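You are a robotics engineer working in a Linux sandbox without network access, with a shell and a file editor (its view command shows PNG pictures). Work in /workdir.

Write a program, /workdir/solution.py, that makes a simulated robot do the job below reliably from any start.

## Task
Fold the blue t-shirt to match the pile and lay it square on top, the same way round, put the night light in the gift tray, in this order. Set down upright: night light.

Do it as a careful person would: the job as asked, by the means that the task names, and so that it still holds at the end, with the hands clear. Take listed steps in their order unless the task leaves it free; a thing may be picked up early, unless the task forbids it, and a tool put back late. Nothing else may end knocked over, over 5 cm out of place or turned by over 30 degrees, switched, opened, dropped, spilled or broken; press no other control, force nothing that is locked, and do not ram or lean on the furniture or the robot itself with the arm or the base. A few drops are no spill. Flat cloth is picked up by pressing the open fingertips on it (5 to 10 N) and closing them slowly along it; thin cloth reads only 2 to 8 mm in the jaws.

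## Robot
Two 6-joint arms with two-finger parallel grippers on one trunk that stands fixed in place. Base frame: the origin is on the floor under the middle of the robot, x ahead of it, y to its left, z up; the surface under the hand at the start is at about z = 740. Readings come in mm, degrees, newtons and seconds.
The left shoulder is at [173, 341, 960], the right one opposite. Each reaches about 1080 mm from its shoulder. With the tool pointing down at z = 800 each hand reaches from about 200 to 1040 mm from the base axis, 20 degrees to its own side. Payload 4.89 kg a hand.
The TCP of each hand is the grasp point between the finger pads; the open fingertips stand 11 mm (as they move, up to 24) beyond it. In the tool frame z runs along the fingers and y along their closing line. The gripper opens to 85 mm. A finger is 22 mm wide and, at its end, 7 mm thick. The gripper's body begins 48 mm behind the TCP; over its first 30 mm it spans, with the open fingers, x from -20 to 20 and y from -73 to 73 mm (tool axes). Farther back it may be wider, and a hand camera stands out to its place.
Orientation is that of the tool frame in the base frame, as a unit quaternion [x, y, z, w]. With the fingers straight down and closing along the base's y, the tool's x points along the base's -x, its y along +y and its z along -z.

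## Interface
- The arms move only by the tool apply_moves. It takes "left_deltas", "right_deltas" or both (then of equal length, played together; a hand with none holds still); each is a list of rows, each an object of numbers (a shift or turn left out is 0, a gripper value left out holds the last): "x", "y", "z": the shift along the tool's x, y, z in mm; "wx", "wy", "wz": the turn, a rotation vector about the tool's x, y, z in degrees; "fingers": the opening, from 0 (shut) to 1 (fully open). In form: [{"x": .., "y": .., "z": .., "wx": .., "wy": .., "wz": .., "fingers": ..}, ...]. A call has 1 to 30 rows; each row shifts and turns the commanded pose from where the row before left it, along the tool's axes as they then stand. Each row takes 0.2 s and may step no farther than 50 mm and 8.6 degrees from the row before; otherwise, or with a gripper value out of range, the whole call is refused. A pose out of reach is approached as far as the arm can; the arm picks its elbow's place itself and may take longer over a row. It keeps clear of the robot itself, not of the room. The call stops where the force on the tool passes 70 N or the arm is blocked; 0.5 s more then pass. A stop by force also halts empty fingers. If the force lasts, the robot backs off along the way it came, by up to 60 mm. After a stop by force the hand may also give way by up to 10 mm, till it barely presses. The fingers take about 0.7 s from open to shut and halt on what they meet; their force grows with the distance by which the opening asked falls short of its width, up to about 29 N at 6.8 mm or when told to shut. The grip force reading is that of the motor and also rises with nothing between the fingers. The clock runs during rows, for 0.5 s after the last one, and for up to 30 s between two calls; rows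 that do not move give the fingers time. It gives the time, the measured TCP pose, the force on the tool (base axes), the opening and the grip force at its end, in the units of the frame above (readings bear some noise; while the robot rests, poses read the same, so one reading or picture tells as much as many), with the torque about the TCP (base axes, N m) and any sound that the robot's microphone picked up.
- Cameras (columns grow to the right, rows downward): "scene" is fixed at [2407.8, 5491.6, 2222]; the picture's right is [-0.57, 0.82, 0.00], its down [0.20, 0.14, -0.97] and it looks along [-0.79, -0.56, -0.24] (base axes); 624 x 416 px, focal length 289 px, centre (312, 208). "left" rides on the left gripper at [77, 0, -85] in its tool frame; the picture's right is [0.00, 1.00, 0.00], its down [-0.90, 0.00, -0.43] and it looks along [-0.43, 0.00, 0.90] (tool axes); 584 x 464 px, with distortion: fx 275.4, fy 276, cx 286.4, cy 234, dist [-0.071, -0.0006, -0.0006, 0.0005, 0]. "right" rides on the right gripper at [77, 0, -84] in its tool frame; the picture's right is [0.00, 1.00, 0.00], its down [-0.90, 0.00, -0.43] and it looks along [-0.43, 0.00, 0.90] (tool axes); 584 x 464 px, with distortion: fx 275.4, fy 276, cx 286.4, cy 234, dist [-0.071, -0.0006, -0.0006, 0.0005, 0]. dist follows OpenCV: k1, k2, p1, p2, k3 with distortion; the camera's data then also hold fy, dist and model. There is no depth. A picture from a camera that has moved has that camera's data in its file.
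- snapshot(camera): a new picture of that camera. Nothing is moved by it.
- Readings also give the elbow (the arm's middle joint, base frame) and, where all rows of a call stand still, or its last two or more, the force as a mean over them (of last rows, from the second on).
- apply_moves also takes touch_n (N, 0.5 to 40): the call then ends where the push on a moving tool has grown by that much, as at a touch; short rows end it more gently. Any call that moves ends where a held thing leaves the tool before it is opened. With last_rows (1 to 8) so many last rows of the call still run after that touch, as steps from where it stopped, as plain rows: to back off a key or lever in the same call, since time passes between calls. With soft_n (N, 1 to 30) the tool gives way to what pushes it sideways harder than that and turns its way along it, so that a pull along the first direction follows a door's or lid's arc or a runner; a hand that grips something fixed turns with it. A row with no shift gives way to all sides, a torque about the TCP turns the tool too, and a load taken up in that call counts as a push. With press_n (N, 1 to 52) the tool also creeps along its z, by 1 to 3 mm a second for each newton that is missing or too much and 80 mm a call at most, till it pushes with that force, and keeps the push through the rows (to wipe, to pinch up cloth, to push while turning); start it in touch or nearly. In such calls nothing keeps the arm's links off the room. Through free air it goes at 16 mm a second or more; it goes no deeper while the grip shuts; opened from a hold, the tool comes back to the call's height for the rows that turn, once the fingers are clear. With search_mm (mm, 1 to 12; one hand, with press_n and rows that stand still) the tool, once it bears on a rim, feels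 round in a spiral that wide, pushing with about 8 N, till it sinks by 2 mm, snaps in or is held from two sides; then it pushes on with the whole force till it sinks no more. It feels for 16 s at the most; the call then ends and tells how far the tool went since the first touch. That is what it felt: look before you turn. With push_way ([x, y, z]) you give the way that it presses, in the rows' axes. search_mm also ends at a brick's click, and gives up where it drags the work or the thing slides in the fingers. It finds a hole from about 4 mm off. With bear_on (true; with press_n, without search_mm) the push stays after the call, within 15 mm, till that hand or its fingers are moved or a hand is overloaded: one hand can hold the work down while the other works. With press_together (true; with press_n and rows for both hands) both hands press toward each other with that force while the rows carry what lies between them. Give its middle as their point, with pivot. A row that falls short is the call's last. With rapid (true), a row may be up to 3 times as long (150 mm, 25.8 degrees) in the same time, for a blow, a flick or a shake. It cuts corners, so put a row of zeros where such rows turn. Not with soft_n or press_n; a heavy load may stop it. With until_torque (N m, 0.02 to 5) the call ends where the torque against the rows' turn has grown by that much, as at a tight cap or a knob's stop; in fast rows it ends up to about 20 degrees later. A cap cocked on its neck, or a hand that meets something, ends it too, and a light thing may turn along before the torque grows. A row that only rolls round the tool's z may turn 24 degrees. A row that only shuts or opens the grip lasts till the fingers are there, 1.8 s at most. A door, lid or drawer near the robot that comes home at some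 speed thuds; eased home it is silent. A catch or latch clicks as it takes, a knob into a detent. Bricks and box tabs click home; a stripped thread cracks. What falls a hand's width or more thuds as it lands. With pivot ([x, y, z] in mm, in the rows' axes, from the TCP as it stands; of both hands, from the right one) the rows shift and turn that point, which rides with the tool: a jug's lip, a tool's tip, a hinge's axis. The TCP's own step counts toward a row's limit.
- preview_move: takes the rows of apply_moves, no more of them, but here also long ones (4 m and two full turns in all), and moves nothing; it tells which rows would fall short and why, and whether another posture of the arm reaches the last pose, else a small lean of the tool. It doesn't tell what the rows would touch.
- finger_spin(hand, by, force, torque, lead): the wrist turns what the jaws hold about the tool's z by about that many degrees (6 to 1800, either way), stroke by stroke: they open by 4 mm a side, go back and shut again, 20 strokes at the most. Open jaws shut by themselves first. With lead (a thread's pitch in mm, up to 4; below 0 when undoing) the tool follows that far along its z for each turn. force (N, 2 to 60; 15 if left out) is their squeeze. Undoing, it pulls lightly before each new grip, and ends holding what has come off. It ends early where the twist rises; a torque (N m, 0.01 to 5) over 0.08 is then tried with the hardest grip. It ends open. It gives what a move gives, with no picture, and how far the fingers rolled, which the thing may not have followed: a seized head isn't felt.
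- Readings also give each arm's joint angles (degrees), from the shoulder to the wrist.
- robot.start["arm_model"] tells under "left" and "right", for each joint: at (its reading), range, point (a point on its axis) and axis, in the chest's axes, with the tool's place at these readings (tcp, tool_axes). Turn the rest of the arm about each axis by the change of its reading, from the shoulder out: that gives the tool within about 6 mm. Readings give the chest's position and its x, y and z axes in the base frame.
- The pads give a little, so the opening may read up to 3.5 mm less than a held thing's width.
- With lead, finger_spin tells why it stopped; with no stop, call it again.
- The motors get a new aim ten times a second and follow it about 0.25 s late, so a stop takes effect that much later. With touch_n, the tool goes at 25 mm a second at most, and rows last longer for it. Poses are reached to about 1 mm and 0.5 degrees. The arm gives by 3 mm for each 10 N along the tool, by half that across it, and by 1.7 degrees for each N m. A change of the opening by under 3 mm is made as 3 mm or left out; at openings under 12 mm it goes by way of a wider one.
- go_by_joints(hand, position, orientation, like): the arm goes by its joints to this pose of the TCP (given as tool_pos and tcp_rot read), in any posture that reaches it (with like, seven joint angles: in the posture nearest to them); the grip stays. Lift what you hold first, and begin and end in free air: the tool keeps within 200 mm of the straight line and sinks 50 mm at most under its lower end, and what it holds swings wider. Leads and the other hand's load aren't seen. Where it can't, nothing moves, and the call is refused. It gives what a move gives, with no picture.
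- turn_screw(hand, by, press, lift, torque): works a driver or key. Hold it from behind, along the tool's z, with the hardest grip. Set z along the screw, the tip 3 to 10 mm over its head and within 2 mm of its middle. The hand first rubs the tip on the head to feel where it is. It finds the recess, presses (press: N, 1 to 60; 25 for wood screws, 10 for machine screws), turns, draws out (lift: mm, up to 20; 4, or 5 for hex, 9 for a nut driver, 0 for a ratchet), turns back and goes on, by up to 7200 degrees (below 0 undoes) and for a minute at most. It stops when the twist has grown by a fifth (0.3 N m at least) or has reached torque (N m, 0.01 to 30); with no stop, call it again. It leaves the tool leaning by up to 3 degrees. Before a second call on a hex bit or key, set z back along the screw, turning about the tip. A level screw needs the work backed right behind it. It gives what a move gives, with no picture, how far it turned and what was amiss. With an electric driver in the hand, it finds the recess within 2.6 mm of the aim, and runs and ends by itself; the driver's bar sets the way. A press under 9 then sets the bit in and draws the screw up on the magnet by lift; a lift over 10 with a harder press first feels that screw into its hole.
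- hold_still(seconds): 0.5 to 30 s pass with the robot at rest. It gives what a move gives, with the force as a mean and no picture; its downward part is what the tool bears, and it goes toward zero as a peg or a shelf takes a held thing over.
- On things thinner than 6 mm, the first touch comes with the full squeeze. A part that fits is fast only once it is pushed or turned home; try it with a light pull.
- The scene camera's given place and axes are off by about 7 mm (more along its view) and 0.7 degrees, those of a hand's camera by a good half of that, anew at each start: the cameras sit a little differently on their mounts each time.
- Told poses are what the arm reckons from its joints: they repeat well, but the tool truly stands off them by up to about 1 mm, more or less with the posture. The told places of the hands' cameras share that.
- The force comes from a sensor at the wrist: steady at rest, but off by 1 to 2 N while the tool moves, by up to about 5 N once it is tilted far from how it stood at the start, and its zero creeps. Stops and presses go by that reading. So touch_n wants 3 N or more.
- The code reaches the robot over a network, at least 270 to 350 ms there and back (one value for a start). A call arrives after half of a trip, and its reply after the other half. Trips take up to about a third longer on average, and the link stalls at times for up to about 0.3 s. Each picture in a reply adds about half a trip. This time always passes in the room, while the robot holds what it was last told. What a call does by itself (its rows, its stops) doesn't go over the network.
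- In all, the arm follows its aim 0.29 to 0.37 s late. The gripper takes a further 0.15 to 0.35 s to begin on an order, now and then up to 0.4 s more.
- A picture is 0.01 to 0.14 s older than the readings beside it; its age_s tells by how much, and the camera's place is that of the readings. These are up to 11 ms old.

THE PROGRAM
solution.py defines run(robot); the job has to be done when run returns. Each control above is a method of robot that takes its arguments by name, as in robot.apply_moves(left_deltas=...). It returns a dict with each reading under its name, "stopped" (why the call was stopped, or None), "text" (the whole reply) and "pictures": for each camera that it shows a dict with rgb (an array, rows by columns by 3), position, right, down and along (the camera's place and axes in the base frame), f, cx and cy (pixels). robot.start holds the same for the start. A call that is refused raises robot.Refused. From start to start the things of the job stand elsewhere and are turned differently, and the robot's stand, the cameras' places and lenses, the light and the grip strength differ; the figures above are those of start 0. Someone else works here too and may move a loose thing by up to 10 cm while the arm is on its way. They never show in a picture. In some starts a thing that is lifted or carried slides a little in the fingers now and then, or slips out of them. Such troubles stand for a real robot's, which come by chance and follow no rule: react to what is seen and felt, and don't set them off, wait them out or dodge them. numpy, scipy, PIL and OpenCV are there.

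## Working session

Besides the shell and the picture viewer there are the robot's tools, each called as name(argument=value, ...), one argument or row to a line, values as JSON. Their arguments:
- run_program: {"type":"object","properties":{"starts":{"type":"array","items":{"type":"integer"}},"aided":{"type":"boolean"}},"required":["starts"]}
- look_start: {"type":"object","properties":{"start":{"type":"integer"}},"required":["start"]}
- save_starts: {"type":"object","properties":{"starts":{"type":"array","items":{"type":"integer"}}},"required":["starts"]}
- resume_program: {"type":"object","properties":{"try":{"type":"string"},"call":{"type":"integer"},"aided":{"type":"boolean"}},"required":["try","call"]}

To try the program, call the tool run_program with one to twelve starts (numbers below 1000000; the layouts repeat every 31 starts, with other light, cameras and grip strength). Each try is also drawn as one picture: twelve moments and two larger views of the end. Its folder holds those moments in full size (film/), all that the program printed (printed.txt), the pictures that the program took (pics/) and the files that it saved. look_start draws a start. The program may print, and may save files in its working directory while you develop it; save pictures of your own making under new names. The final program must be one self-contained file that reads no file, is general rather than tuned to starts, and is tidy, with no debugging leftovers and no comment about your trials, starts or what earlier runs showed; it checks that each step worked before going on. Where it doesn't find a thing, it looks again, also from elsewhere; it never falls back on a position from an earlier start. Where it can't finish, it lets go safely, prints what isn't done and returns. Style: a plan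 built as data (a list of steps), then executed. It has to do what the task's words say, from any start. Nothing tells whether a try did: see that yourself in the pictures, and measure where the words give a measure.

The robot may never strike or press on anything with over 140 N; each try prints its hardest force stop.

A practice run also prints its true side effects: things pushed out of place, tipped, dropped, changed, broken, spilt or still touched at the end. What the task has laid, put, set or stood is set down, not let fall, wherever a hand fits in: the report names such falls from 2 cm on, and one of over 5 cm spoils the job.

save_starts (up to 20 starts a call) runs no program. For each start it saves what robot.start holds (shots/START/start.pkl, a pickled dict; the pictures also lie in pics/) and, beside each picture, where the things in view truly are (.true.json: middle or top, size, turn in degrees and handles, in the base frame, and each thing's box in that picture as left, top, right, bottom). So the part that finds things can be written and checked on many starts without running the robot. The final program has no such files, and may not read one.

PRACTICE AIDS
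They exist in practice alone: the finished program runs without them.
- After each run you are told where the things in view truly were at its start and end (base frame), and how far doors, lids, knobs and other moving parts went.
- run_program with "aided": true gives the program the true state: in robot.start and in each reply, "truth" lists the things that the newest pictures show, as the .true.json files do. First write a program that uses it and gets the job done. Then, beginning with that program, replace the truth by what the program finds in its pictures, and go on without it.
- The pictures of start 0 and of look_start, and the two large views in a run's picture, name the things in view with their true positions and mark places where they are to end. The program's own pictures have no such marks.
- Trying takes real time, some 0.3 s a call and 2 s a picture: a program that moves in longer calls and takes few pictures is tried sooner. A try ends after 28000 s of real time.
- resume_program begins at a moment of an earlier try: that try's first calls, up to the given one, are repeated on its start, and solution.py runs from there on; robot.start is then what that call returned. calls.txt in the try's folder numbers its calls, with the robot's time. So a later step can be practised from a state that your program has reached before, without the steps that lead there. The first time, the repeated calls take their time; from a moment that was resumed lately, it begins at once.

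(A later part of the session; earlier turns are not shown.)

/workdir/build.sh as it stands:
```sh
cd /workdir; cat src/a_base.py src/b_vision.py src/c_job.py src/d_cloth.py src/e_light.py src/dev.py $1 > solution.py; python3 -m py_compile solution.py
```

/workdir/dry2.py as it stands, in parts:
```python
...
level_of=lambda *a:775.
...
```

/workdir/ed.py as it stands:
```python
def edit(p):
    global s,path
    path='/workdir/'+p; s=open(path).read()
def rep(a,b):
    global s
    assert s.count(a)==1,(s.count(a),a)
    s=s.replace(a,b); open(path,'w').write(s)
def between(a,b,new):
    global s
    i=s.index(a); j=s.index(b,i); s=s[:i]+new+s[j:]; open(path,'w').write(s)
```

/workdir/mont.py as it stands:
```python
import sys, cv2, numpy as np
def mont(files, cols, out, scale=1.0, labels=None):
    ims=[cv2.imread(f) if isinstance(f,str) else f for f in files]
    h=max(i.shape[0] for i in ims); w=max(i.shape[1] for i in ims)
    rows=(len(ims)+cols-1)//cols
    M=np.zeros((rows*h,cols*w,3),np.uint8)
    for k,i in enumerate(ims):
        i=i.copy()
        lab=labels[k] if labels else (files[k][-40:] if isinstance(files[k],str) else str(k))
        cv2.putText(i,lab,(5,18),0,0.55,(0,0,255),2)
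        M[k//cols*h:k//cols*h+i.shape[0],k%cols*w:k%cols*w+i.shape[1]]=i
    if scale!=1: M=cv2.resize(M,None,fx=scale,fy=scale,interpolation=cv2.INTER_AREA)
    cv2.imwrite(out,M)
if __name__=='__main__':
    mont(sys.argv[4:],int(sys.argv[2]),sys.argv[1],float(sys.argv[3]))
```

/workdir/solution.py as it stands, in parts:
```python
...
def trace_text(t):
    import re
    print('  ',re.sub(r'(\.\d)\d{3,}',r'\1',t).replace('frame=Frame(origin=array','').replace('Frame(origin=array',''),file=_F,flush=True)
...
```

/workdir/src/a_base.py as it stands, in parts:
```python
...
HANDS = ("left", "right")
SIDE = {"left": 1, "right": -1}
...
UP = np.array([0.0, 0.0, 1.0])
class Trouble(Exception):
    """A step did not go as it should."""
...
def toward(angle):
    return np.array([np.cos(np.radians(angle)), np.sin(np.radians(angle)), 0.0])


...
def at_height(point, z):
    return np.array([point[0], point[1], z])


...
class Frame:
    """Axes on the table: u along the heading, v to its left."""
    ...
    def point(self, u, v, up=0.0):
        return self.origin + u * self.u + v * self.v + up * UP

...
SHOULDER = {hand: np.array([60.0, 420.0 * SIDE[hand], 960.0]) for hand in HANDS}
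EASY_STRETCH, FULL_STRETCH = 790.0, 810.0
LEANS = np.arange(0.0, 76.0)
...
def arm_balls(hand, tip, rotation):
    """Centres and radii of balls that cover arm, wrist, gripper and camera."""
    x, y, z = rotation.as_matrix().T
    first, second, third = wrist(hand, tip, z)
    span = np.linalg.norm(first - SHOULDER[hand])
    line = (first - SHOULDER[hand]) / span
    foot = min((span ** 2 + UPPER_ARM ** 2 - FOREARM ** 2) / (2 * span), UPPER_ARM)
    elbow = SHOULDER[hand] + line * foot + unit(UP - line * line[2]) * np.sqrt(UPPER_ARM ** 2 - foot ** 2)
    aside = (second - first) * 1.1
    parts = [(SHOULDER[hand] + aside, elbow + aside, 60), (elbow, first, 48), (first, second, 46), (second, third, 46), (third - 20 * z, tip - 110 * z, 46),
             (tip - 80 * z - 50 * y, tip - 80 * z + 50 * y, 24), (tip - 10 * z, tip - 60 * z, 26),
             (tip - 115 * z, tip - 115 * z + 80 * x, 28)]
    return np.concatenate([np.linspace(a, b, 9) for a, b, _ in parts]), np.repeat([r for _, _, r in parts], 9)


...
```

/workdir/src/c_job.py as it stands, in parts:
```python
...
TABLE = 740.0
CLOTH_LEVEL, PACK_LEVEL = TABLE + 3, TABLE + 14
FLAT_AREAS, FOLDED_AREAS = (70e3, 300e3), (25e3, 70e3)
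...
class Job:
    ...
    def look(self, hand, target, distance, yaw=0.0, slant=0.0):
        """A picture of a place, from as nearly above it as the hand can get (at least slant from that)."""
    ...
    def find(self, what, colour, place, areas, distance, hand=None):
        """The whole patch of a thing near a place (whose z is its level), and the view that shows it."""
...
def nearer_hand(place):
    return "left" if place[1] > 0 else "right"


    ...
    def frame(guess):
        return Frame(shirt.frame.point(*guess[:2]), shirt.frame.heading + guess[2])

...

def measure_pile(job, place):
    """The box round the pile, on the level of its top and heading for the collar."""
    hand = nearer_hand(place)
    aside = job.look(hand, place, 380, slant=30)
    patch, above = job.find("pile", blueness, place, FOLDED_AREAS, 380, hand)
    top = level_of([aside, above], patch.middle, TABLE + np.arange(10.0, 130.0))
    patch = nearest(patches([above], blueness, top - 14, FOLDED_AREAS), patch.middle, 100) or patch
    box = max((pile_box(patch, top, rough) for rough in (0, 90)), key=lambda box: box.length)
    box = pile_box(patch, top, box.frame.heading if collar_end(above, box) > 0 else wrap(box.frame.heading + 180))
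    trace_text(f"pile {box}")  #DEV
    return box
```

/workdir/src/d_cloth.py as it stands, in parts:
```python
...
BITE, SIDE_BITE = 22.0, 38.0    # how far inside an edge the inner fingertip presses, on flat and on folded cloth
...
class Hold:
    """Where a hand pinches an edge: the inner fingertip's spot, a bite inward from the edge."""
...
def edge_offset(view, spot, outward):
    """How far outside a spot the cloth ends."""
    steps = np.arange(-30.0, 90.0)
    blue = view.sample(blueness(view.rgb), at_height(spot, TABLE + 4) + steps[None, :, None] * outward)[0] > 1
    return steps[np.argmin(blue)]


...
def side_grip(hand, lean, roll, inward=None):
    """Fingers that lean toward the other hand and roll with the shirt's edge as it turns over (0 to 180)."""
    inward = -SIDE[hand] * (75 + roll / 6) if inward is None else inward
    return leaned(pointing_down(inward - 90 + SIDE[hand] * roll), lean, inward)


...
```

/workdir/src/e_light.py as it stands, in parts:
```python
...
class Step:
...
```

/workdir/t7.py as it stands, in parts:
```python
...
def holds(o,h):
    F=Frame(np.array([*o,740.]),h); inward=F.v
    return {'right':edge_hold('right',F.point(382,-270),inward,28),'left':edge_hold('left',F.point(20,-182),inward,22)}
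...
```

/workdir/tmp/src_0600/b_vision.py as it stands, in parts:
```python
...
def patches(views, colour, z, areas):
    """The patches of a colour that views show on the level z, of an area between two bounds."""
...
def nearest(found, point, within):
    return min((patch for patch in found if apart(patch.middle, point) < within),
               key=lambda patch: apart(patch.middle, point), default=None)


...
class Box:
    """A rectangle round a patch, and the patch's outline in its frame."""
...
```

```bash
cd /workdir; cat src/d_cloth.py
```

```text
# ---------------------------------------------------------------- the shirt

BITE, SIDE_BITE = 22.0, 38.0    # how far inside an edge the inner fingertip presses, on flat and on folded cloth
PACK_THICKNESS = 8.5            # of the folded shirt under a fingertip
NECK_X = 860.0                  # the shirt is drawn this near before it is halved
HEM_CREASE, SHOULDER_CREASE = -2.0, 3.0     # where the ends of a side's crease are aimed, from the pile's edge
HEM_HOLD = 78.0                 # from the middle of the hem to where it is held
FOLD_ROUNDING = 18.0            # the length of cloth that a fold's rounding takes up
INSET = 48.0                    # from the collar end to where the folded shirt is held by its sides
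LAY_ASIDE = 4.0                 # the shirt settles this far to the right of the hands' middle
HOVER = 110.0                   # the height from which a hand checks its edge
NEAT = 25.0                     # how far size and edges may differ from the pile's


@dataclass
class Hold:
    """Where a hand pinches an edge: the inner fingertip's spot, a bite inward from the edge."""
    spot: np.ndarray
    inward: np.ndarray
    bite: float
    grip: Rotation


def edge_hold(hand, edge, inward, bite):
    """The hold on a point of an edge, leaning only so that both fingertips still touch."""
    yaw = wrap(heading(inward) + 90, 180) if abs(inward[1]) > 0.7 else wrap(heading(inward), 180) - 90 * SIDE[hand]
    return Hold(edge + inward * bite, inward, bite, within_reach(hand, edge, pointing_down(yaw), yaw))


def edge_offset(view, spot, outward):
    """How far outside a spot the cloth ends."""
    steps = np.arange(-30.0, 90.0)
    blue = view.sample(blueness(view.rgb), at_height(spot, TABLE + 4) + steps[None, :, None] * outward)[0] > 1
    return steps[np.argmin(blue)]


def pinching_pose(hold, gap, thickness):
    """The pose in which the inner fingertip stands on cloth of a thickness and the outer one on the table."""
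    lean = np.degrees(np.arcsin(thickness / (max(gap, 13.0) + FINGER)))
    return hold.spot - hold.inward * max(gap, 3.0) / 2, leaned(hold.grip, lean, heading(hold.inward))


def sweep_up(job, holds, thickness, force):
    """One pinch: the inner fingertips stay on their spots, the outer ones sweep the edge up against them."""
    arms = job.arms
    opening = min(hold.bite for hold in holds.values()) + 12
    gaps = [*np.linspace(opening, 13.6, int(opening / 6.5)), 0.0]
    poses = {hand: [pinching_pose(hold, gap, thickness) for gap in gaps] for hand, hold in holds.items()}
    arms.move({hand: [(own[0][0] + UP * HOVER, own[0][1])] for hand, own in poses.items()}, opening=opening)
    errors = {hand: edge_offset(job.photo(hand), hold.spot, -hold.inward) - hold.bite for hand, hold in holds.items()}
    trace_text(f"edge errors {list(errors.values())}")  #DEV
    sizes = np.abs(list(errors.values()))
    if sizes.max() > 45 or (sizes > 12).sum() == 2:
        raise Trouble("the shirt is not where it was")
    shifts = {hand: -holds[hand].inward * (error if abs(error) > 9 else 0) for hand, error in errors.items()}
    arms.move({hand: [(own[0][0] + shifts[hand] + UP * 10, own[0][1])] for hand, own in poses.items()})
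    arms.press({hand: [{}] * 10 for hand in holds}, force)
    arms.press({hand: [{**row_between(start, end), "fingers": float(gap / JAWS)}
                       for start, end, gap in zip(own, own[1:], gaps[1:])] + [{}] * 4
                for hand, own in poses.items()}, force)
    arms.holding |= {hand for hand in holds if arms.width(hand) > EMPTY}


def pinch(job, holds, thickness=0.0, force=7.0):
    """Pinches cloth with both hands. A hand that misses tries again while the other keeps its hold."""
    arms = job.arms
    arms.rise(HANDS, TABLE + 130)
    arms.park()
    for _ in range(3):
        sweep_up(job, holds, thickness, force)
        holds = {hand: hold for hand, hold in holds.items() if hand not in arms.holding}
        if not holds:
            return
        trace_text(f"MISSED {list(holds)}")  #DEV
        arms.rise(holds, TABLE + 40)
    raise Trouble("a hand pinched no cloth")


def arc(start, end, rise):
    """Points on a flattened half circle, low enough to leave the cloth under it slack."""
    turns = np.linspace(0, np.pi, 13)[1:, None]
    return start + (end - start) * (1 - np.cos(turns)) / 2 + UP * np.sin(turns) * rise * apart(start, end) / 2


def swing(job, ways):
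    """Carries the pinched edge along ways. If one hand loses it, the other lays it back where it was."""
    arms = job.arms
    starts = {hand: arms.pose(hand) for hand in HANDS}
    try:
        arms.move(ways, step=40)
    except Slip:
        done = np.argmin([np.linalg.norm(tip - arms.pose("left")[0]) for tip, _ in ways["left"]])
        arms.move({hand: [(tip + UP * (8 if hand in arms.holding else 40), rotation)
                          for tip, rotation in [*ways[hand][:done][::-1], starts[hand]]] for hand in HANDS}, step=40)
        raise


def release(job, strokes, opening=21.0):
    """Opens the fingers, strokes the edge out ({hand: shift}) and rises."""
    arms = job.arms
    arms.set_jaws(HANDS, opening)
    arms.shift(strokes)
    arms.shift(dict.fromkeys(HANDS, UP * 100))
    arms.park()


def fold_side(job, side):
    """Folds one side in, sleeve and all, to the pile's width."""
    shirt = job.shirt
    shirt.frame = fit_outline(shirt, shirt_outline(job))
    trace_text(f"{shirt.frame}")  #DEV
    frame, far = shirt.frame, "left" if side > 0 else "right"
    inward = -side * frame.v
    sleeve, side_seam = shirt.sleeve_tip - [4, 4], (20, shirt.half_width)
    holds = {hand: edge_hold(hand, frame.point(u, side * v), inward, bite)
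             for hand, (u, v), bite in ((far, sleeve, BITE + 6), (OTHER[far], side_seam, BITE))}
    for _ in range(5):
        if gap_between_arms({hand: (hold.spot + UP * HOVER, hold.grip) for hand, hold in holds.items()}) < 50:
            holds[far].grip = leaned(holds[far].grip, 5, frame.heading)
    pinch(job, holds)
    ways = {}
    for hand, crease, height, lean in ((far, SHOULDER_CREASE, 20, 0), (OTHER[far], HEM_CREASE, 15, 30)):
        hold = holds[hand]
        u, v = frame.local(hold.spot)
        points = arc(hold.spot + UP * 6, frame.point(u, side * (job.pile.width + 2 * crease) - v, height), 0.75)
        ways[hand] = [(tip, leaned(hold.grip, lean * share, heading(-inward)))
                      for tip, share in zip(points, np.linspace(0, 1, len(points)))]
    swing(job, ways)
    release(job, dict.fromkeys(HANDS, inward * 18 + UP * 8))


def check_side(job, side):
    shirt = job.shirt
    points = shirt.frame.local(shirt_outline(job))
    trace_text(f"side at {[round(border(points, 1, side, u - 20, u + 20)) for u in (30, 130, 230, 330, 420)]}")  #DEV
    trace_truth(job)  #DEV
    if side * border(points, 1, side, 30, 250) > shirt.half_width - 20:
        raise Trouble("the side lies open still")
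    if np.max(side * points[:, 1]) > job.pile.width / 2 + NEAT:
        job.flaws.append("a side of the shirt is not folded in straight")


def fold_in_half(job):
    """Draws the shirt near by its hem and lays the hem up to the shoulders."""
    shirt, arms = job.shirt, job.arms
    strip = measure_box(job, "shirt", shirt.middle, FLAT_AREAS, 620, shirt.frame.heading)
    shirt.frame = frame = Frame(at_height(strip.frame.point(-strip.length / 2, 0), TABLE), strip.frame.heading)
    holds = {hand: edge_hold(hand, frame.point(0, SIDE[hand] * HEM_HOLD), frame.u, BITE) for hand in HANDS}
    pinch(job, holds)
    pull = max(frame.point(strip.length, 0)[0] - NECK_X, 0)
    span = 2 * (strip.length - job.pile.length - BITE) - FOLD_ROUNDING
    points = [frame.point(BITE, 0, 12), frame.point(BITE - pull, 0, 12)]
    points += list(arc(points[-1], frame.point(BITE - pull + span, 0, 24), 0.68))

    def ways(points, aside):
        return {hand: [(point + frame.v * (SIDE[hand] * (HEM_HOLD + 3) + aside), holds[hand].grip) for point in points]
                for hand in HANDS}

    swing(job, ways(points[:8], 0))
    views = {hand: job.photo(hand) for hand in HANDS}
    edges = [np.median([edge_offset(views[hand], frame.point(strip.length - pull - back, SIDE[hand] * 90), SIDE[hand] * frame.v)
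                        for back in (45, 60, 75)]) for hand in HANDS]
    aside = np.clip((edges[0] - edges[1]) / 2, -25, 25)
    trace_text(f"shoulder edges {edges}")  #DEV
    swing(job, ways(points[8:], aside))
    release(job, dict.fromkeys(HANDS, frame.u * 18 + UP * 8))
    job.pack = Box(Frame(frame.point(strip.length - job.pile.length / 2 - pull, aside, PACK_LEVEL - TABLE), frame.heading),
                   job.pile.length, strip.width)


def measure_pack(job):
    """The box round the halved shirt, heading for its collar."""
    job.pack = measure_box(job, "folded shirt", job.pack.frame.origin, FOLDED_AREAS, 380, job.pack.frame.heading)
    trace_truth(job)  #DEV
    return job.pack


def check_size(job):
    pack = measure_pack(job)
    if max(abs(pack.length - job.pile.length), abs(pack.width - job.pile.width)) > NEAT:
        job.flaws.append(f"the folded shirt measures {pack.length:.0f} x {pack.width:.0f} mm, "
                         f"those on the pile {job.pile.length:.0f} x {job.pile.width:.0f} mm")


def turn_left_to_do(job):
    """The shirt lies on its face, and turns over as it is laid: its collar has to point the other way first."""
    return wrap(180 - job.pack.frame.heading)


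def turn_pack(job):
    """Spins the folded shirt on the table under the lightly pressing, open fingers."""
    arms, frame = job.arms, measure_pack(job).frame
    hand = nearer_hand(frame.origin)
    turn = turn_left_to_do(job)
    grip = pointing_down(-turn / 2)
    arms.park([OTHER[hand]])
    arms.move({hand: [(at_height(frame.origin, TABLE + up), grip) for up in (130, 4)]}, opening=JAWS)
    arms.press({hand: [{}] * 12}, 7)
    count = int(np.ceil(abs(turn) / 10))
    frame.heading += turn
    arms.press({hand: [{"wz": float(-turn / count)}] * count}, 7)
    arms.rise([hand], TABLE + 130)


def check_turn(job):
    measure_pack(job)
    if abs(turn_left_to_do(job)) > 15:
        raise Trouble("the folded shirt has not turned round")


def side_grip(hand, lean, roll, inward=None):
    """Fingers that lean toward the other hand and roll with the shirt's edge as it turns over (0 to 180)."""
    inward = -SIDE[hand] * (75 + roll / 6) if inward is None else inward
    return leaned(pointing_down(inward - 90 + SIDE[hand] * roll), lean, inward)


def reaching_pose(hand, tip, roll):
    """A side grip at a place: flatter, more along the arm and at last short of it, as the reach demands."""
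    for short in np.arange(0.0, 150.0, 2.0):
        place = tip - toward(0) * short
        for inward in np.linspace(-SIDE[hand] * (75 + roll / 6), heading(place - SHOULDER[hand]), 9):
            lean, needed = least_lean(hand, place, pointing_down(0), inward)
            if needed <= EASY_STRETCH:
                break
        if needed <= FULL_STRETCH - 3:
            break
    trace_text(f"{hand} short {short} inward {inward:.0f} lean {lean}") if lean > 40 else None  #DEV
    lean = max(lean, 40)
    return place + UP * (lean - 40) / 4, side_grip(hand, lean, roll, inward)


def hanging_ways(frame, stations, half_span):
    """The hands' poses at stations (along, up, roll) over a frame."""
    return {hand: [reaching_pose(hand, frame.point(along, SIDE[hand] * half_span, up), roll)
                   for along, up, roll in stations] for hand in HANDS}


def pile_has_moved(job):
    """Looks down past the hanging shirt at the collar end of the pile, and follows it if it lies elsewhere."""
    pile = job.pile
    found = patches([job.photo(nearer_hand(pile.frame.origin))], blueness, pile.frame.origin[2] - 14, (10e3, np.inf))
    patch = nearest(found, pile.frame.origin, 300)
    if not patch:
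        return False
    points = pile.frame.local(patch.outline)
    points = points[np.abs(points[:, 1]) < pile.width]
    end = points[:, 0].max(initial=-pile.length)
    try:
        left, right = (border(points, 1, side, end - 75, end - 45) for side in (1, -1))
    except Trouble:
        return False
    shift = end - 4 - pile.length / 2, (left + right) / 2
    trace_text(f"pile again {np.array(shift)} width {left - right:.0f}")  #DEV
    if abs(left - right - pile.width) > 15 or not 10 < np.hypot(*shift) < 130:
        return False
    pile.frame.origin = pile.frame.point(*shift)
    return True


def lay_on_pile(job):
    """Hangs the shirt from both shoulders, all layers in the fingers, and lays it over the pile, fold first."""
    arms = job.arms
    job.pile = measure_pile(job, job.pile.frame.origin)
    pack = measure_pack(job)
    along = pack.length / 2 - INSET
    holds = {}
    for hand in HANDS:
        edge = pack.frame.point(along, border(pack.outline, 1, -SIDE[hand], along - 25, along + 5))
        inward = toward(-SIDE[hand] * 75)
        holds[hand] = Hold(at_height(edge, TABLE) + inward * SIDE_BITE - toward(0) * 5, inward, SIDE_BITE, side_grip(hand, 0, 0))
    pinch(job, holds, PACK_THICKNESS, force=8)
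    trace_log(job, "pinch")  #DEV
    left, right = (holds[hand].spot for hand in HANDS)
    line, half_span = Frame((left + right) / 2, heading(left - right) - 90), apart(left, right) / 2
    hang = pack.length - INSET
    clear = job.pile.frame.origin[2] - TABLE + hang + 45
    arms.move(hanging_ways(line, [(15, 60, 30)], half_span + 4), step=35)
    trace_log(job, "raised")  #DEV
    arms.move(hanging_ways(line, [(60, 130, 60), (120, hang + 15, 90), (120, clear, 90)], half_span + 7), step=35)
    trace_log(job, "free")  #DEV
    half_span = draw_taut(job)
    trace_log(job, "taut")  #DEV
    start, end = -pack.length / 2 - 13, along - 5
    stations = [(start, hang + 45, 90), (start, hang, 90), (start + 25, hang - 22, 100), (start + 55, hang - 48, 110),
                ((start + end) / 2 + 35, hang / 2 - 10, 135), (end - 4, 34, 180)]
    for _ in range(3):
        line = Frame(job.pile.frame.point(0, LAY_ASIDE), job.pile.frame.heading)
        arms.move(hanging_ways(line, stations[:1], half_span), step=35)
        if not pile_has_moved(job):
            break
    trace_log(job, "over")  #DEV
    arms.move(hanging_ways(line, stations[1:], half_span), step=25)
    trace_log(job, "low")  #DEV
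    arms.move(hanging_ways(line, [(end, 21, 180)], draw_taut(job)), step=25)
    trace_log(job, "down")  #DEV
    release(job, {hand: job.pile.frame.v * SIDE[hand] * 35 for hand in HANDS}, opening=18)


def draw_taut(job):
    """Moves the hands apart till the cloth between them pulls. Gives half their distance then."""
    arms = job.arms
    line = arms.pose("left")[0] - arms.pose("right")[0]
    arms.shift({hand: unit(line) * SIDE[hand] * 20 for hand in HANDS}, step=1.5, touch_n=3)
    trace_text(f'taut {np.linalg.norm(line):.0f} {apart(arms.pose("left")[0], arms.pose("right")[0]):.0f}')  #DEV
    return apart(arms.pose("left")[0], arms.pose("right")[0]) / 2 - 1


def smooth(job):
    """Strokes the laid shirt out to both sides, as near the shoulders as both hands reach, and pats its fold flat."""
    arms, frame = job.arms, job.pile.frame
    for half_span in (53, 60, 67):
        ways = hanging_ways(frame, [(job.pile.length / 2 - 42, 18, 180)], half_span)
        along = min(frame.local(way[0][0])[0] for way in ways.values())
        if along > 40:
            break
    if along > -50:
        arms.move(hanging_ways(frame, [(along, 110, 180), (along, 26, 180)], half_span), opening=0)
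        arms.bear_down(4.5)
        arms.shift({hand: frame.v * SIDE[hand] * 19 for hand in HANDS}, step=5)
        arms.rise(HANDS, frame.origin[2] + 100)
    hand, grip = nearer_hand(frame.origin), pointing_down(frame.heading)
    arms.park([OTHER[hand]])
    for across in (-38, 38):
        arms.move({hand: [(frame.point(-65, across, up), grip) for up in (70, 22)]}, opening=70)
        arms.move({hand: [(frame.point(-65, across, 4), grip)]}, step=2, touch_n=5)
        arms.rise([hand], frame.origin[2] + 70)


def check_pile(job):
    pile = job.pile
    patch, view = job.find("pile", blueness, pile.frame.origin + UP * 16, FOLDED_AREAS, 380)
    box = box_round(patch, pile.frame.heading)
    trace_text(f"on pile {pile.frame.local(box.frame.origin)} excess {box.length - pile.length:.0f} {box.width - pile.width:.0f} turn {box.frame.heading - pile.frame.heading:.1f}")  #DEV
    trace_truth(job)  #DEV
    if max(box.length - pile.length, box.width - pile.width) > NEAT:
        job.flaws.append("the shirt does not lie square on the pile")
    if collar_end(view, Box(Frame(box.frame.point(0, 0, 9), box.frame.heading), pile.length, pile.width)) < 0:
        job.flaws.append("the shirt's collar does not show where it should")
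```

```bash
cd /workdir; cat src/e_light.py; cat src/dev.py; cat x8.py src/x8.py 2>/dev/null
```

```text
# ---------------------------------------------------------------- the night light

DOME_LEVEL, RIM_LEVEL = TABLE + 36, TABLE + 20
DOME_AREAS, TRAY_AREAS = (400.0, 3200.0), (8e3, 24e3)
GRIP_LEVEL = TABLE + 10         # of the fingertips, on the night light's foot
LIGHT_OPENING = 70.0
OVER_TABLE, OVER_RIM = 16.0, 38.0       # how high the night light is carried
HANDOVER = np.array([820.0, 0.0, DOME_LEVEL])


def find_anywhere(job, what, colour, level, areas):
    """A patch that the overviews show whole, off the shirts with their print."""
    for views in job.overviews():
        shirts = patches(views, blueness, level, (FOLDED_AREAS[0], np.inf))
        found = [patch for view in views for patch in patches([view], colour, level, areas)
                 if patch.whole and all(shirt.distance(patch.middle) > -20 for shirt in shirts)]
        if found:
            return max(found, key=lambda patch: patch.area / len(patch.outline) ** 2).middle
    raise Trouble(f"the {what} is not to be seen")


def locate(job, what, colour, place, level, areas, distance):
    """The patch of a thing: where it was last seen, or else anywhere on the table."""
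    if place is not None:
        try:
            return job.find(what, colour, place, areas, distance)[0]
        except Trouble:
            pass
    return job.find(what, colour, find_anywhere(job, what, colour, level, areas), areas, distance)[0]


def find_light(job):
    job.light = locate(job, "night light", yellowness, job.light, DOME_LEVEL, DOME_AREAS, 260).middle
    trace_text(f"light {job.light}")  #DEV
    return job.light


def find_tray(job):
    job.tray = locate(job, "tray", redness, job.tray and job.tray.middle, RIM_LEVEL, TRAY_AREAS, 300)
    job.tray.middle = box_round(job.tray, 0).frame.origin
    trace_text(f"tray {job.tray.middle} {box_round(job.tray, 0).frame.heading:.0f}")  #DEV
    return job.tray


def light_grip(job, hand, goal):
    """One orientation in which a hand reaches the night light and its goal, the fingers clear of the tray's rim."""
    farthest = at_height(max(job.light, goal, key=lambda place: apart(place, SHOULDER[hand])), GRIP_LEVEL)

    def room(yaw):
        fingers = [job.light + toward(yaw + 90 * sign) * (LIGHT_OPENING / 2 + 4) for sign in (1, -1)]
        return min(20, *(abs(job.tray.distance(finger)) for finger in fingers)) if job.tray else 20

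    yaw = max(heading(farthest - SHOULDER[hand]) + np.array([0, 20, -20, 40, -40, 60, -60, 80, -80]), key=room)
    return within_reach(hand, farthest, pointing_down(yaw))


def take_light(job, hand, grip):
    """Comes down on the night light, following it with the camera, and grips it."""
    arms = job.arms
    arms.rise(HANDS, TABLE + 130)
    arms.park([OTHER[hand]])
    for up in (130, 65):
        for _ in range(4):
            arms.move({hand: [(at_height(job.light, GRIP_LEVEL + up), grip)]}, opening=LIGHT_OPENING)
            dome = nearest(patches([job.photo(hand)], yellowness, DOME_LEVEL, DOME_AREAS), job.light, 150)
            if not dome:
                raise Trouble("the night light is not where it was")
            moved, job.light = apart(dome.middle, job.light), dome.middle
            trace_text(f"dome {dome.middle} {dome.area:.0f}")  #DEV
            if moved < 10:
                break
    if arms.move({hand: [(at_height(job.light, GRIP_LEVEL), grip)]}, touch_n=6):
        raise Trouble("the fingers met something on their way down")
    arms.set_jaws([hand], 0)
    if not 25 < arms.width(hand) < 55:
        raise Trouble("the hand has not got the night light")
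    arms.holding.add(hand)


def set_down(job, hand, floor):
    """Lowers the night light till it stands on a floor of about that height over the table, and lets go."""
    arms = job.arms
    tip, grip = arms.pose(hand)
    if not arms.move({hand: [(at_height(tip, GRIP_LEVEL + floor + 5), grip)]}, step=4, touch_n=4):
        arms.move({hand: [(at_height(tip, GRIP_LEVEL + floor - 8), grip)]}, step=1.5, touch_n=4)
    job.light = at_height(tip, DOME_LEVEL)
    arms.set_jaws([hand], arms.width(hand) + 18)
    arms.rise([hand], TABLE + 130)


def shift_light(job, hand, place):
    """Takes the night light to another place on the table, just off its top."""
    grip = light_grip(job, hand, place)
    take_light(job, hand, grip)
    job.arms.move({hand: [(at_height(point, GRIP_LEVEL + OVER_TABLE), grip) for point in (job.light, place)]},
                  step=30)
    set_down(job, hand, 0)


def light_clearance(job):
    """How far the night light stands from where the hands and sleeves go."""
    u, v = job.shirt.frame.local(find_light(job))
    return np.hypot(max(abs(u - job.shirt.sleeve_tip[0] + 30) - 90, 0), max(abs(v) - job.shirt.sleeve_tip[1], 0))


def clear_shirt(job):
    if light_clearance(job) < 70:
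        side = np.sign(job.shirt.frame.local(job.light)[1])
        shift_light(job, nearer_hand(job.light), job.light + job.shirt.frame.v * side * 130)


def check_clear(job):
    if light_clearance(job) < 70:
        raise Trouble("the night light stands in the way")


def within_hands_reach(job):
    """Can the hand on the tray's side take the night light from where it stands?"""
    hand = nearer_hand(job.tray.middle)
    return reachable(hand, at_height(job.light, GRIP_LEVEL), pointing_down(0)) and SIDE[hand] * job.light[1] > -120


def hand_light_over(job):
    find_tray(job)
    find_light(job)
    if not within_hands_reach(job):
        shift_light(job, nearer_hand(job.light), HANDOVER)


def check_handover(job):
    find_light(job)
    if not within_hands_reach(job):
        raise Trouble("the night light is out of reach")


def tray_is_under(job, hand):
    """Does the tray's floor show all round the place under the hand?"""
    view, tip = job.photo(hand), job.arms.pose(hand)[0]
    ring = np.array([[at_height(tip, TABLE + 4) + toward(angle) * radius for angle in range(0, 360, 10)]
                     for radius in (32, 40)])
    shown = (view.sample(view.clear, ring) > 0.99) & (np.linalg.norm(
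        np.cross(unit(tip + UP * 16 - view.pose()[0]), ring - view.pose()[0]), axis=-1) > 45)
    red = view.sample(redness(view.rgb), ring) > 1
    trace_text(f"under {shown.sum()} {red[shown].mean():.2f}")  #DEV
    return shown.any() and red[shown].mean() > 0.8


def light_is_in_tray(job):
    return find_tray(job).distance(find_light(job)) < -20


def put_light_in_tray(job):
    if light_is_in_tray(job):
        return
    arms, goal = job.arms, job.tray.middle
    hand = nearer_hand(goal)
    grip = light_grip(job, hand, goal)
    take_light(job, hand, grip)
    start = job.light
    stations = [(start, OVER_RIM), (goal, OVER_RIM)]
    if abs(start[1] - goal[1]) > 220:
        beside = goal + toward(90) * np.sign(start[1] - goal[1]) * 220
        stations[:1] = [(start, OVER_TABLE), (start + (beside - start) * 0.7, OVER_TABLE), (beside, OVER_RIM)]
    way = [(at_height(point, GRIP_LEVEL + up), grip) for point, up in stations]
    arms.move({hand: way}, step=30)
    if not tray_is_under(job, hand):
        arms.move({hand: way[::-1]}, step=30)
        set_down(job, hand, 0)
        raise Trouble("the tray is not where it was")
    set_down(job, hand, 4)


def dome_height(job):
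    """How high over the table two views put the middle of the dome."""
    sights = []
    for slant in (0, 46):
        view = job.look(nearer_hand(job.light), job.light, 260, slant=slant)
        dome = nearest(patches([view], yellowness, DOME_LEVEL, DOME_AREAS), job.light, 60)
        if not dome:
            raise Trouble("the night light is not where it was")
        sights.append((view, view.rays_to(dome.middle[None])))
    return min(range(60), key=lambda up: apart(*(view.land(ray, TABLE + up)[0] for view, ray in sights)))


def check_tray(job):
    if not light_is_in_tray(job):
        raise Trouble("the night light is not in the tray")
    height = dome_height(job)
    trace_text(f"inside {job.tray.distance(job.light):.0f} dome height {height}")  #DEV
    if height < 30:
        job.flaws.append("the night light does not stand upright")


# ---------------------------------------------------------------- the plan

@dataclass
class Step:
    name: str
    act: object
    check: object = None
    arguments: tuple = ()


PLAN = [
    Step("find the shirt and its pile", survey),
    Step("make room round the shirt", clear_shirt, check_clear),
    Step("fold the right side in", fold_side, check_side, (-1,)),
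    Step("fold the left side in", fold_side, check_side, (1,)),
    Step("fold the shirt in half", fold_in_half, check_size),
    Step("turn the folded shirt round", turn_pack, check_turn),
    Step("lay the shirt on the pile", lay_on_pile),
    Step("smooth the shirt", smooth, check_pile),
    Step("bring the night light within reach", hand_light_over, check_handover),
    Step("stand the night light in the tray", put_light_in_tray, check_tray),
]
ATTEMPTS = 4


def let_go(job):
    """Sets down whatever the hands hold and takes them out of the way."""
    arms = job.arms
    poses = {hand: arms.pose(hand) for hand in arms.holding}
    arms.holding = set()
    if poses:
        arms.move({hand: [(at_height(tip, TABLE + 4), rotation)] for hand, (tip, rotation) in poses.items()},
                  step=5, touch_n=4)
    for hand in HANDS:
        arms.set_jaws([hand], min(arms.width(hand) + 16, JAWS))
    arms.rise(HANDS, TABLE + 150)
    arms.park()


def perform(job, step):
    """Tries a step till its check passes. Gives the last trouble if it never does."""
    for _ in range(ATTEMPTS):
        trace_text(f"== {step.name}")  #DEV
        try:
            step.act(job, *step.arguments)
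            if step.check:
                step.check(job, *step.arguments)
            return None
        except Trouble as trouble:
            reason = trouble
            print(f"{step.name}: {reason}")
        try:
            let_go(job)
        except Trouble as trouble:
            return trouble
    return reason


def run(robot):
    job = Job(robot)
    for index, step in enumerate(PLAN):
        trouble = perform(job, step)
        if trouble:
            job.flaws += [f"{left.name} ({trouble})" if left is step else left.name for left in PLAN[index:]]
            break
    else:
        job.arms.rise(HANDS, TABLE + 150)
        job.arms.park()
    print("Not done: " + "; ".join(job.flaws) if job.flaws else "Done.")


import time as _time, inspect as _inspect
_T0=_time.time()
np.set_printoptions(precision=1,suppress=True,linewidth=250,legacy='1.25')
_F=open('trace.txt','w')
def trace_text(t):
    import re
    print('  ',re.sub(r'(\.\d)\d{3,}',r'\1',t).replace('frame=Frame(origin=array','').replace('Frame(origin=array',''),file=_F,flush=True)
def trace(arms,rows,options):
    r=arms.readings
    who=[f.function for f in _inspect.stack()[2:7] if f.function not in('move','press','run','perform')][:2]
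    print('%6.1f r%4.0f %-22s'%(r['time_s'],_time.time()-_T0,'<'.join(who)),*['| %s %s F%s w%.1f g%.0f'%(h[0].upper(),arms.pose(h)[0].round(),np.round(r[h+'_ft_force']),arms.width(h),r[h+'_grip_force']) for h in rows],options or '',r['stopped'] or '',file=_F,flush=True)
def trace_photo(job,cams=()):
    for c in cams or PHOTOS: job.robot.snapshot(camera=c)
PHOTOS=()
def trace_truth(job):
    for t in getattr(job,'truth',None) or []:
        if t['name']=='blue t-shirt': trace_text('TRUTH '+str({k:v for k,v in t.items() if k not in('name','box')}).replace('.0',''))
        if t['name']=='folded blue t-shirt': trace_text('PILE '+str({k:t[k] for k in('name','centre','yaw')}))
def _photo(self, hand):
    r=self.robot.snapshot(camera=hand); self.truth=r.get('truth')
    return View(hand, r["pictures"][hand], self.mounts[hand])
Job.photo=_photo
def side_views(job,c,hand='right'):
    for yaw in (-90,):
        rot=leaned(pointing_down(yaw),55,yaw)
        tip=at_height(c,800)-toward(yaw)*150+UP*40
        try:
            job.arms.move({hand:[(tip+UP*90,rot),(tip,rot)]},opening=JAWS); job.photo(hand); job.arms.rise([hand],950)
        except Trouble as t: trace_text(str(t))

LOGS={}
def trace_log(job,tag):
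    a=job.arms
    r=None
    for c in LOGS.get(tag,()): r=job.robot.snapshot(camera=c)
    if not r: return
    L,R=a.pose('left')[0],a.pose('right')[0]; F=Frame((L+R)/2,heading(L-R)-90)
    for t in r.get('truth') or []:
        if t['name']=='blue t-shirt':
            P=np.array(t['own_corners']+[t['neck']]); Q=np.c_[F.local(P),P[:,2]-F.origin[2]].round().astype(int)
            trace_text('%s hem %s %s sleeves %s %s neck %s'%(tag,*Q))
    0 and trace_text('   joints %s %s'%(a.readings.get('left_joint angles'),a.readings.get('right_joint angles')))
LOGS={'raised':('left','right'),'taut':('left','right'),'over':('left','right')}
_cp=check_pile
def _chk(job): _cp(job); side_views(job,job.pile.frame.origin)
[s for s in PLAN if s.check is check_pile][0].check=_chk
```

```bash
cd /workdir; cp -r src tmp/src_0830; cat ed.py; cat dry2.py | head -80; cat fin.py; cat ev.py; ls runs | tail -20
```

```text
def edit(p):
    global s,path
    path='/workdir/'+p; s=open(path).read()
def rep(a,b):
    global s
    assert s.count(a)==1,(s.count(a),a)
    s=s.replace(a,b); open(path,'w').write(s)
def between(a,b,new):
    global s
    i=s.index(a); j=s.index(b,i); s=s[:i]+new+s[j:]; open(path,'w').write(s)
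"""kinematic dry run with a crude renderer"""
import sys,os,json,pickle,viz
src=open('solution.py').read().replace("open('trace.txt','w')","open('tmp/drytrace.txt','w')"); exec(src)
class Fake:
    class Refused(Exception): pass
    def __init__(s,L):
        s.L=L; s.start={k:v for k,v in L['start'].items() if k!='pictures'}; s.st=dict(s.start); s.t=0; s.stage=0; s.held=None; s.worst=[1e9,0]; s.calls=0; s.j7=dict(left=0,right=0); s.jr=dict(left=[0,0],right=[0,0])
    def apply_moves(s,**k):
        s.calls+=1
        for h in HANDS:
            rows=k.get(h+'_deltas') or []
            assert len(rows)<=30
            p=np.array(s.st[h+'_tool_pos']); R=Rotation.from_quat(s.st[h+'_tcp_rot'])
            for r in rows:
                d=np.array([r.get(a,0) for a in 'xyz']); w=np.array([r.get('w'+a,0) for a in 'xyz'])
                assert np.linalg.norm(d)<=50 and (np.linalg.norm(w)<=8.6 or (abs(w[:2]).max()==0 and abs(w[2])<=24)),(d,w)
                p=p+R.apply(d); R=R*Rotation.from_rotvec(w,degrees=True)
                z=R.apply(UP); w1,w2,w3=wrist(h,p+z*TIP,z); lk=unit(w3-w2); mx=-R.apply([1,0,0])
                j7=SIDE[h]*np.degrees(np.arctan2(np.cross(lk,mx)@-z,lk@mx)); s.j7[h]=s.j7[h]+wrap(j7-s.j7[h]); s.jr[h]=[min(s.jr[h][0],s.j7[h]),max(s.jr[h][1],s.j7[h])]
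                if 'fingers' in r:
                    tip=p+R.apply(UP*TIP)
                    s.st[h+'_grip_width']=max(r['fingers']*85,3)
                    if r['fingers']==0 and apart(tip,s.L['light'])<15: s.held=h; s.st[h+'_grip_width']=40
                    elif s.held==h: s.held=None
            if k.get('press_n',0)>6 and rows: p=p-UP*(p+R.apply(UP*TIP)-740)[2]
            s.st[h+'_tool_pos']=p; s.st[h+'_tcp_rot']=R.as_quat()
            if s.held==h: s.L['light']=at_height(p+R.apply(UP*TIP),776)
        s.t+=.2*max(len(k.get(h+'_deltas') or []) for h in HANDS)+1
        s.st.update(time_s=s.t,stopped=None); return dict(s.st)
    def snapshot(s,camera):
        if camera=='scene': return
        h=camera; p=np.array(s.st[h+'_tool_pos']); R=Rotation.from_quat(s.st[h+'_tcp_rot']); L=s.L
        c=dict(position=p+R.apply([77,0,-85]),right=R.apply([0,1,0]),down=R.apply(unit(np.array([-.9,0,-.43]))),along=R.apply(unit(np.array([-.43,0,.9]))),f=275.4,fy=276,cx=286.4,cy=234,dist=np.zeros(5))
        U,V=np.meshgrid(np.arange(584),np.arange(464)); W=((U-286.4)/275.4)[...,None]*c['right']+((V-234)/276)[...,None]*c['down']+c['along']
        im=np.zeros((464,584,3),'u1')+np.array([190,180,165],'u1')
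        def poly(F,pts,z,col):
            P=F.local(c['position']+W*((z-c['position'][2])/np.minimum(W[...,2:],-1e-3)))
            m=np.zeros((1400,1400),'u1'); cv2.fillPoly(m,[np.round(np.array(pts)+700).astype('i4')],1)
            im[cv2.remap(m,(P[...,0]+700).astype('f4'),(P[...,1]+700).astype('f4'),0)>0]=col
        rect=lambda a,b:[(a/2,b/2),(a/2,-b/2),(-a/2,-b/2),(-a/2,b/2)]
        op=[(0,182),(295,182),(283,220),(386,274),(452,145),(498,57),(484,0)]; fo=[(0,107),(470,107),(498,57),(484,0)]
        B=(77,125,184)
        if s.stage<3: poly(L['shirt'],(op if s.stage<2 else fo)+[(u,-v) for u,v in (op if s.stage<1 else fo)[::-1]],743,B)
        elif s.stage==3: poly(s.pack,rect(242,214),754,B)
        poly(L['pile'],rect(240,215),762,B); poly(L['tray'],rect(130,110),760,(200,40,40))
        poly(Frame(L['light'],0),[(20*np.cos(a),20*np.sin(a)) for a in np.arange(0,6.3,.2)],776,(240,210,50))
        im[400:]=20
        c['rgb']=im; return dict(pictures={h:c})
def layout(n):
    T=[]
    for c in ('left','right','scene'): T+=json.load(open(f'shots/{n%16}/pics/000_{c}.true.json'))['things']
    g=lambda k:[t for t in T if t['name']==k][0]
    sh=g('blue t-shirt'); c=np.array(sh['own_corners']); o=at_height((c[0]+c[1])/2,740); p=g('folded blue t-shirt'); t=g('works tray') if n%16!=11 else dict(top=[880.,-430,744],yaw=-90)
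    L=dict(shirt=Frame(o,heading(np.array(sh['neck'])-o)),pile=Frame(np.array(p['centre']),p['yaw']+90),tray=Frame(np.array(t['top']),t['yaw']),light=np.array(g('night light')['centre']) if n%16!=12 else np.array([800.,300,768]),start=pickle.load(open(f'shots/{n%16}/start.pkl','rb')))
    if n>=16:
        r=np.random.default_rng(n); d=np.array([r.uniform(-25,25),r.uniform(-35,35),0])
        for k in('shirt','pile','tray'): L[k]=Frame(L[k].origin+d+np.array([*r.uniform(-10,10,2),0]),L[k].heading+r.uniform(-5,5))
        L['light']=L['light']+d
    return L
level_of=lambda *a:775.
collar_end=lambda v,b:1 if abs(wrap(b.frame.heading))<90 else -1
fit_mounts=lambda *a:({h:np.zeros(6) for h in HANDS},1)
_perform=perform
def perform(job,step):
    F=job.robot; chk=step.check
    def check(job,*a):
        if step.act is fold_side: F.stage=1 if a[0]<0 else 2
        if step.act in(fold_in_half,turn_pack): F.stage=3; F.pack=job.pack.frame
        if step.act is lay_on_pile: F.stage=4
        if chk: chk(job,*a)
    return _perform(job,Step(step.name,step.act,check,step.arguments))
ATTEMPTS=1
Arms.bear_down=lambda s,f:s.shift(dict.fromkeys(HANDS,-UP*10))
_gap=gap_between_arms
def gap_between_arms(p):
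    g=_gap(p); st=sys._getframe(1)
    if st.f_code.co_name=='route' and g<R.worst[0]: R.worst=[g,[f.function for f in _inspect.stack()[3:5]]]
    return g
for n in map(int,sys.argv[1:]):
    R=Fake(layout(n)); print(n,end=' ',flush=True); t=_time.time(); run(R); print('     gap %.0f t %.0f calls %d cpu %.0f'%(R.worst[0],R.t,R.calls,_time.time()-t),R.worst[1],{h:np.round(v) for h,v in R.jr.items()})
"""python3 fin.py RUN [top|side]: the check_pile picture (and side view) of each start, found via the trace"""
import sys,glob,cv2,json,numpy as np
from mont import mont
ims=[];lab=[];mode=sys.argv[2] if len(sys.argv)>2 else 'top'
for d in sorted(glob.glob('runs/%s*'%sys.argv[1]),key=lambda d:int(d.split('start')[-1])):
    fs=[f for f in sorted(glob.glob(d+'/pics/*right.png'))]
    J=[json.load(open(f[:-4]+'.json')) for f in fs]
    side=[k for k,j in enumerate(J) if j['along'][1]<-0.8 and j['position'][2]<930 and abs(j['along'][0])<.05]
    if not side: continue
    k=side[-1]
    if mode=='top': ims.append(cv2.resize(cv2.imread(fs[k-1])[40:290,170:420],(470,470),interpolation=cv2.INTER_CUBIC))
    else: ims.append(cv2.resize(cv2.rotate(cv2.imread(fs[k])[100:330,115:495],cv2.ROTATE_180),(470,284),interpolation=cv2.INTER_CUBIC))
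    lab.append(d.split('_')[-1]+' '+fs[k-1].split('/')[-1])
mont(ims,4,'tmp/m1.png',1,labels=lab)
"""python3 ev.py RUN: the last TRUTH of each start in the true pile frame"""
import sys,glob,json,ast,numpy as np
for d in sorted(glob.glob('runs/%s*'%sys.argv[1]),key=lambda d:int(d.split('start')[-1])):
    n=int(d.split('start')[-1])%31
    L=[l for l in open(d+'/trace.txt') if 'TRUTH' in l]
    if not L or n>30: continue
    t=ast.literal_eval(L[-1].split('TRUTH')[1].strip())
    T=[ast.literal_eval(l.split('PILE')[1].strip()) for l in open(d+'/trace.txt') if 'PILE' in l][-2:]
    if not T: continue
    p=max([t for t in T if t['name']=='folded blue t-shirt'],key=lambda t:t['centre'][2]); a=np.radians(p['yaw']+90)
    R=np.array([[np.cos(a),-np.sin(a)],[np.sin(a),np.cos(a)]]); f=lambda P:((np.array(P)[...,:2]-p['centre'][:2])@R).round().astype(int)
    print(d[-8:],'ctr',f(t['centre']),'corners',*f(t['corners']),'hem',*f(t['own_corners'][:2]),'neck',f(t['neck']),t['neck'][2],'top',t['top_z'])
028_start43
028_start44
028_start45
028_start46
029_start43
030_start43
031_start43
032_start32
032_start38
032_start41
032_start62
032_start64
032_start66
032_start68
032_start71
032_start73
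032_start74
032_start75
032_start77
033_start43
```

```bash
cd /workdir; cat > tmp/p1.py <<'EOF'
import sys; sys.path.insert(0,'/workdir')
from ed import *
edit('src/a_base.py')
rep("EASY_STRETCH, FULL_STRETCH = 790.0, 810.0","EASY_STRETCH, FULL_STRETCH = 790.0, 813.0")
rep("""    parts = [(SHOULDER[hand] + aside, elbow + aside, 60), (elbow, first, 48), (first, second, 46), (second, third, 46), (third - 20 * z, tip - 110 * z, 46),
             (tip - 80 * z - 50 * y, tip - 80 * z + 50 * y, 24), (tip - 10 * z, tip - 60 * z, 26),
             (tip - 115 * z, tip - 115 * z + 80 * x, 28)]
""","""    parts = [(SHOULDER[hand] + aside, elbow + aside, 60), (elbow, first, 48),
             (first, second, 46), (second, third, 46), (third - 20 * z, tip - 110 * z, 46),
             (tip - 80 * z - 50 * y, tip - 80 * z + 50 * y, 24), (tip - 10 * z, tip - 60 * z, 26),
             (tip - 115 * z, tip - 115 * z + 80 * x, 28)]
""")
edit('src/c_job.py')
between("def measure_pile(job, place):","    patch = nearest(patches([above]","""def pile_top(job, place):
    \"\"\"The level of the pile's top, the pile's patch, and the view of it from above.\"\"\"
    hand = nearer_hand(place)
    aside = job.look(hand, place, 380, slant=30)
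    patch, above = job.find("pile", blueness, place, FOLDED_AREAS, 380, hand)
    return level_of([aside, above], patch.middle, TABLE + np.arange(10.0, 130.0)), patch, above


def measure_pile(job, place):
    \"\"\"The box round the pile, on the level of its top and heading for the collar.\"\"\"
    top, patch, above = pile_top(job, place)
""")
edit('src/d_cloth.py')
rep("""def smooth(job):""","""def check_laid(job):
    before = job.pile.frame.origin
    top = pile_top(job, before + UP * 16)[0]
    trace_text(f"pile grown by {top - before[2]}")  #DEV
    if top < before[2] + 6:
        raise Trouble("the pile has not grown")


def smooth(job):""")
rep("""    edges = [np.median([edge_offset(views[hand], frame.point(strip.length - pull - back, SIDE[hand] * 90), SIDE[hand] * frame.v)
                        for back in (45, 60, 75)]) for hand in HANDS]
""","""    neck = strip.length - pull
    edges = [np.median([edge_offset(views[hand], frame.point(neck - back, SIDE[hand] * 90), SIDE[hand] * frame.v)
                        for back in (45, 60, 75)]) for hand in HANDS]
""")
rep("""    job.pack = Box(Frame(frame.point(strip.length - job.pile.length / 2 - pull, aside, PACK_LEVEL - TABLE), frame.heading),
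                   job.pile.length, strip.width)
""","""    middle = frame.point(neck - job.pile.length / 2, aside, PACK_LEVEL - TABLE)
    job.pack = Box(Frame(middle, frame.heading), job.pile.length, strip.width)
""")
rep("""        holds[hand] = Hold(at_height(edge, TABLE) + inward * SIDE_BITE - toward(0) * 5, inward, SIDE_BITE, side_grip(hand, 0, 0))
""","""        spot = at_height(edge, TABLE) + inward * SIDE_BITE - toward(0) * 5
        holds[hand] = Hold(spot, inward, SIDE_BITE, side_grip(hand, 0, 0))
""")
edit('src/e_light.py')
rep("""Step("lay the shirt on the pile", lay_on_pile),""","""Step("lay the shirt on the pile", lay_on_pile, check_laid),""")
EOF
python3 tmp/p1.py
cat > final.sh <<'EOF'
cd /workdir; cat src/a_base.py src/b_vision.py src/c_job.py src/d_cloth.py src/e_light.py | grep -v '#DEV' > solution.py; python3 -m py_compile solution.py; awk 'length>120{print FILENAME": "FNR" too long"}' solution.py; python3 -m pyflakes solution.py 2>/dev/null; wc -l solution.py
EOF
bash final.sh; tail -c 200 src/b_vision.py | cat -A | tail -3; sed -i 's/^collar_end=.*/&\ncheck_laid=lambda j:None\nfor _s in PLAN:\n    if _s.act is lay_on_pile: _s.check=None/' dry2.py; bash build.sh; python3 dry2.py 0 3 12 17
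```

```text
1266 solution.py
        return np.percentile(lines * (printed == 0), 94)$
    trace_text(f"ring {ring(1):.4f} {ring(-1):.4f}")  #DEV$
    return max((1, -1), key=ring)$
0 Done.
     gap 58 t 330 calls 126 cpu 17 ['sweep_up', 'pinch'] {'left': array([-161.,  106.]), 'right': array([-116.,  133.])}
3 Done.
     gap 63 t 320 calls 124 cpu 19 ['sweep_up', 'pinch'] {'left': array([-158.,  107.]), 'right': array([-119.,  130.])}
12 Done.
     gap 46 t 324 calls 122 cpu 16 ['sweep_up', 'pinch'] {'left': array([-142.,   86.]), 'right': array([-132.,  117.])}
17 Done.
     gap 48 t 331 calls 124 cpu 16 ['sweep_up', 'pinch'] {'left': array([-145.,   86.]), 'right': array([-130.,  119.])}
```

```bash
cd /workdir; bash final.sh; grep -n "trace\|DEV" solution.py
```

```text
1266 solution.py
```

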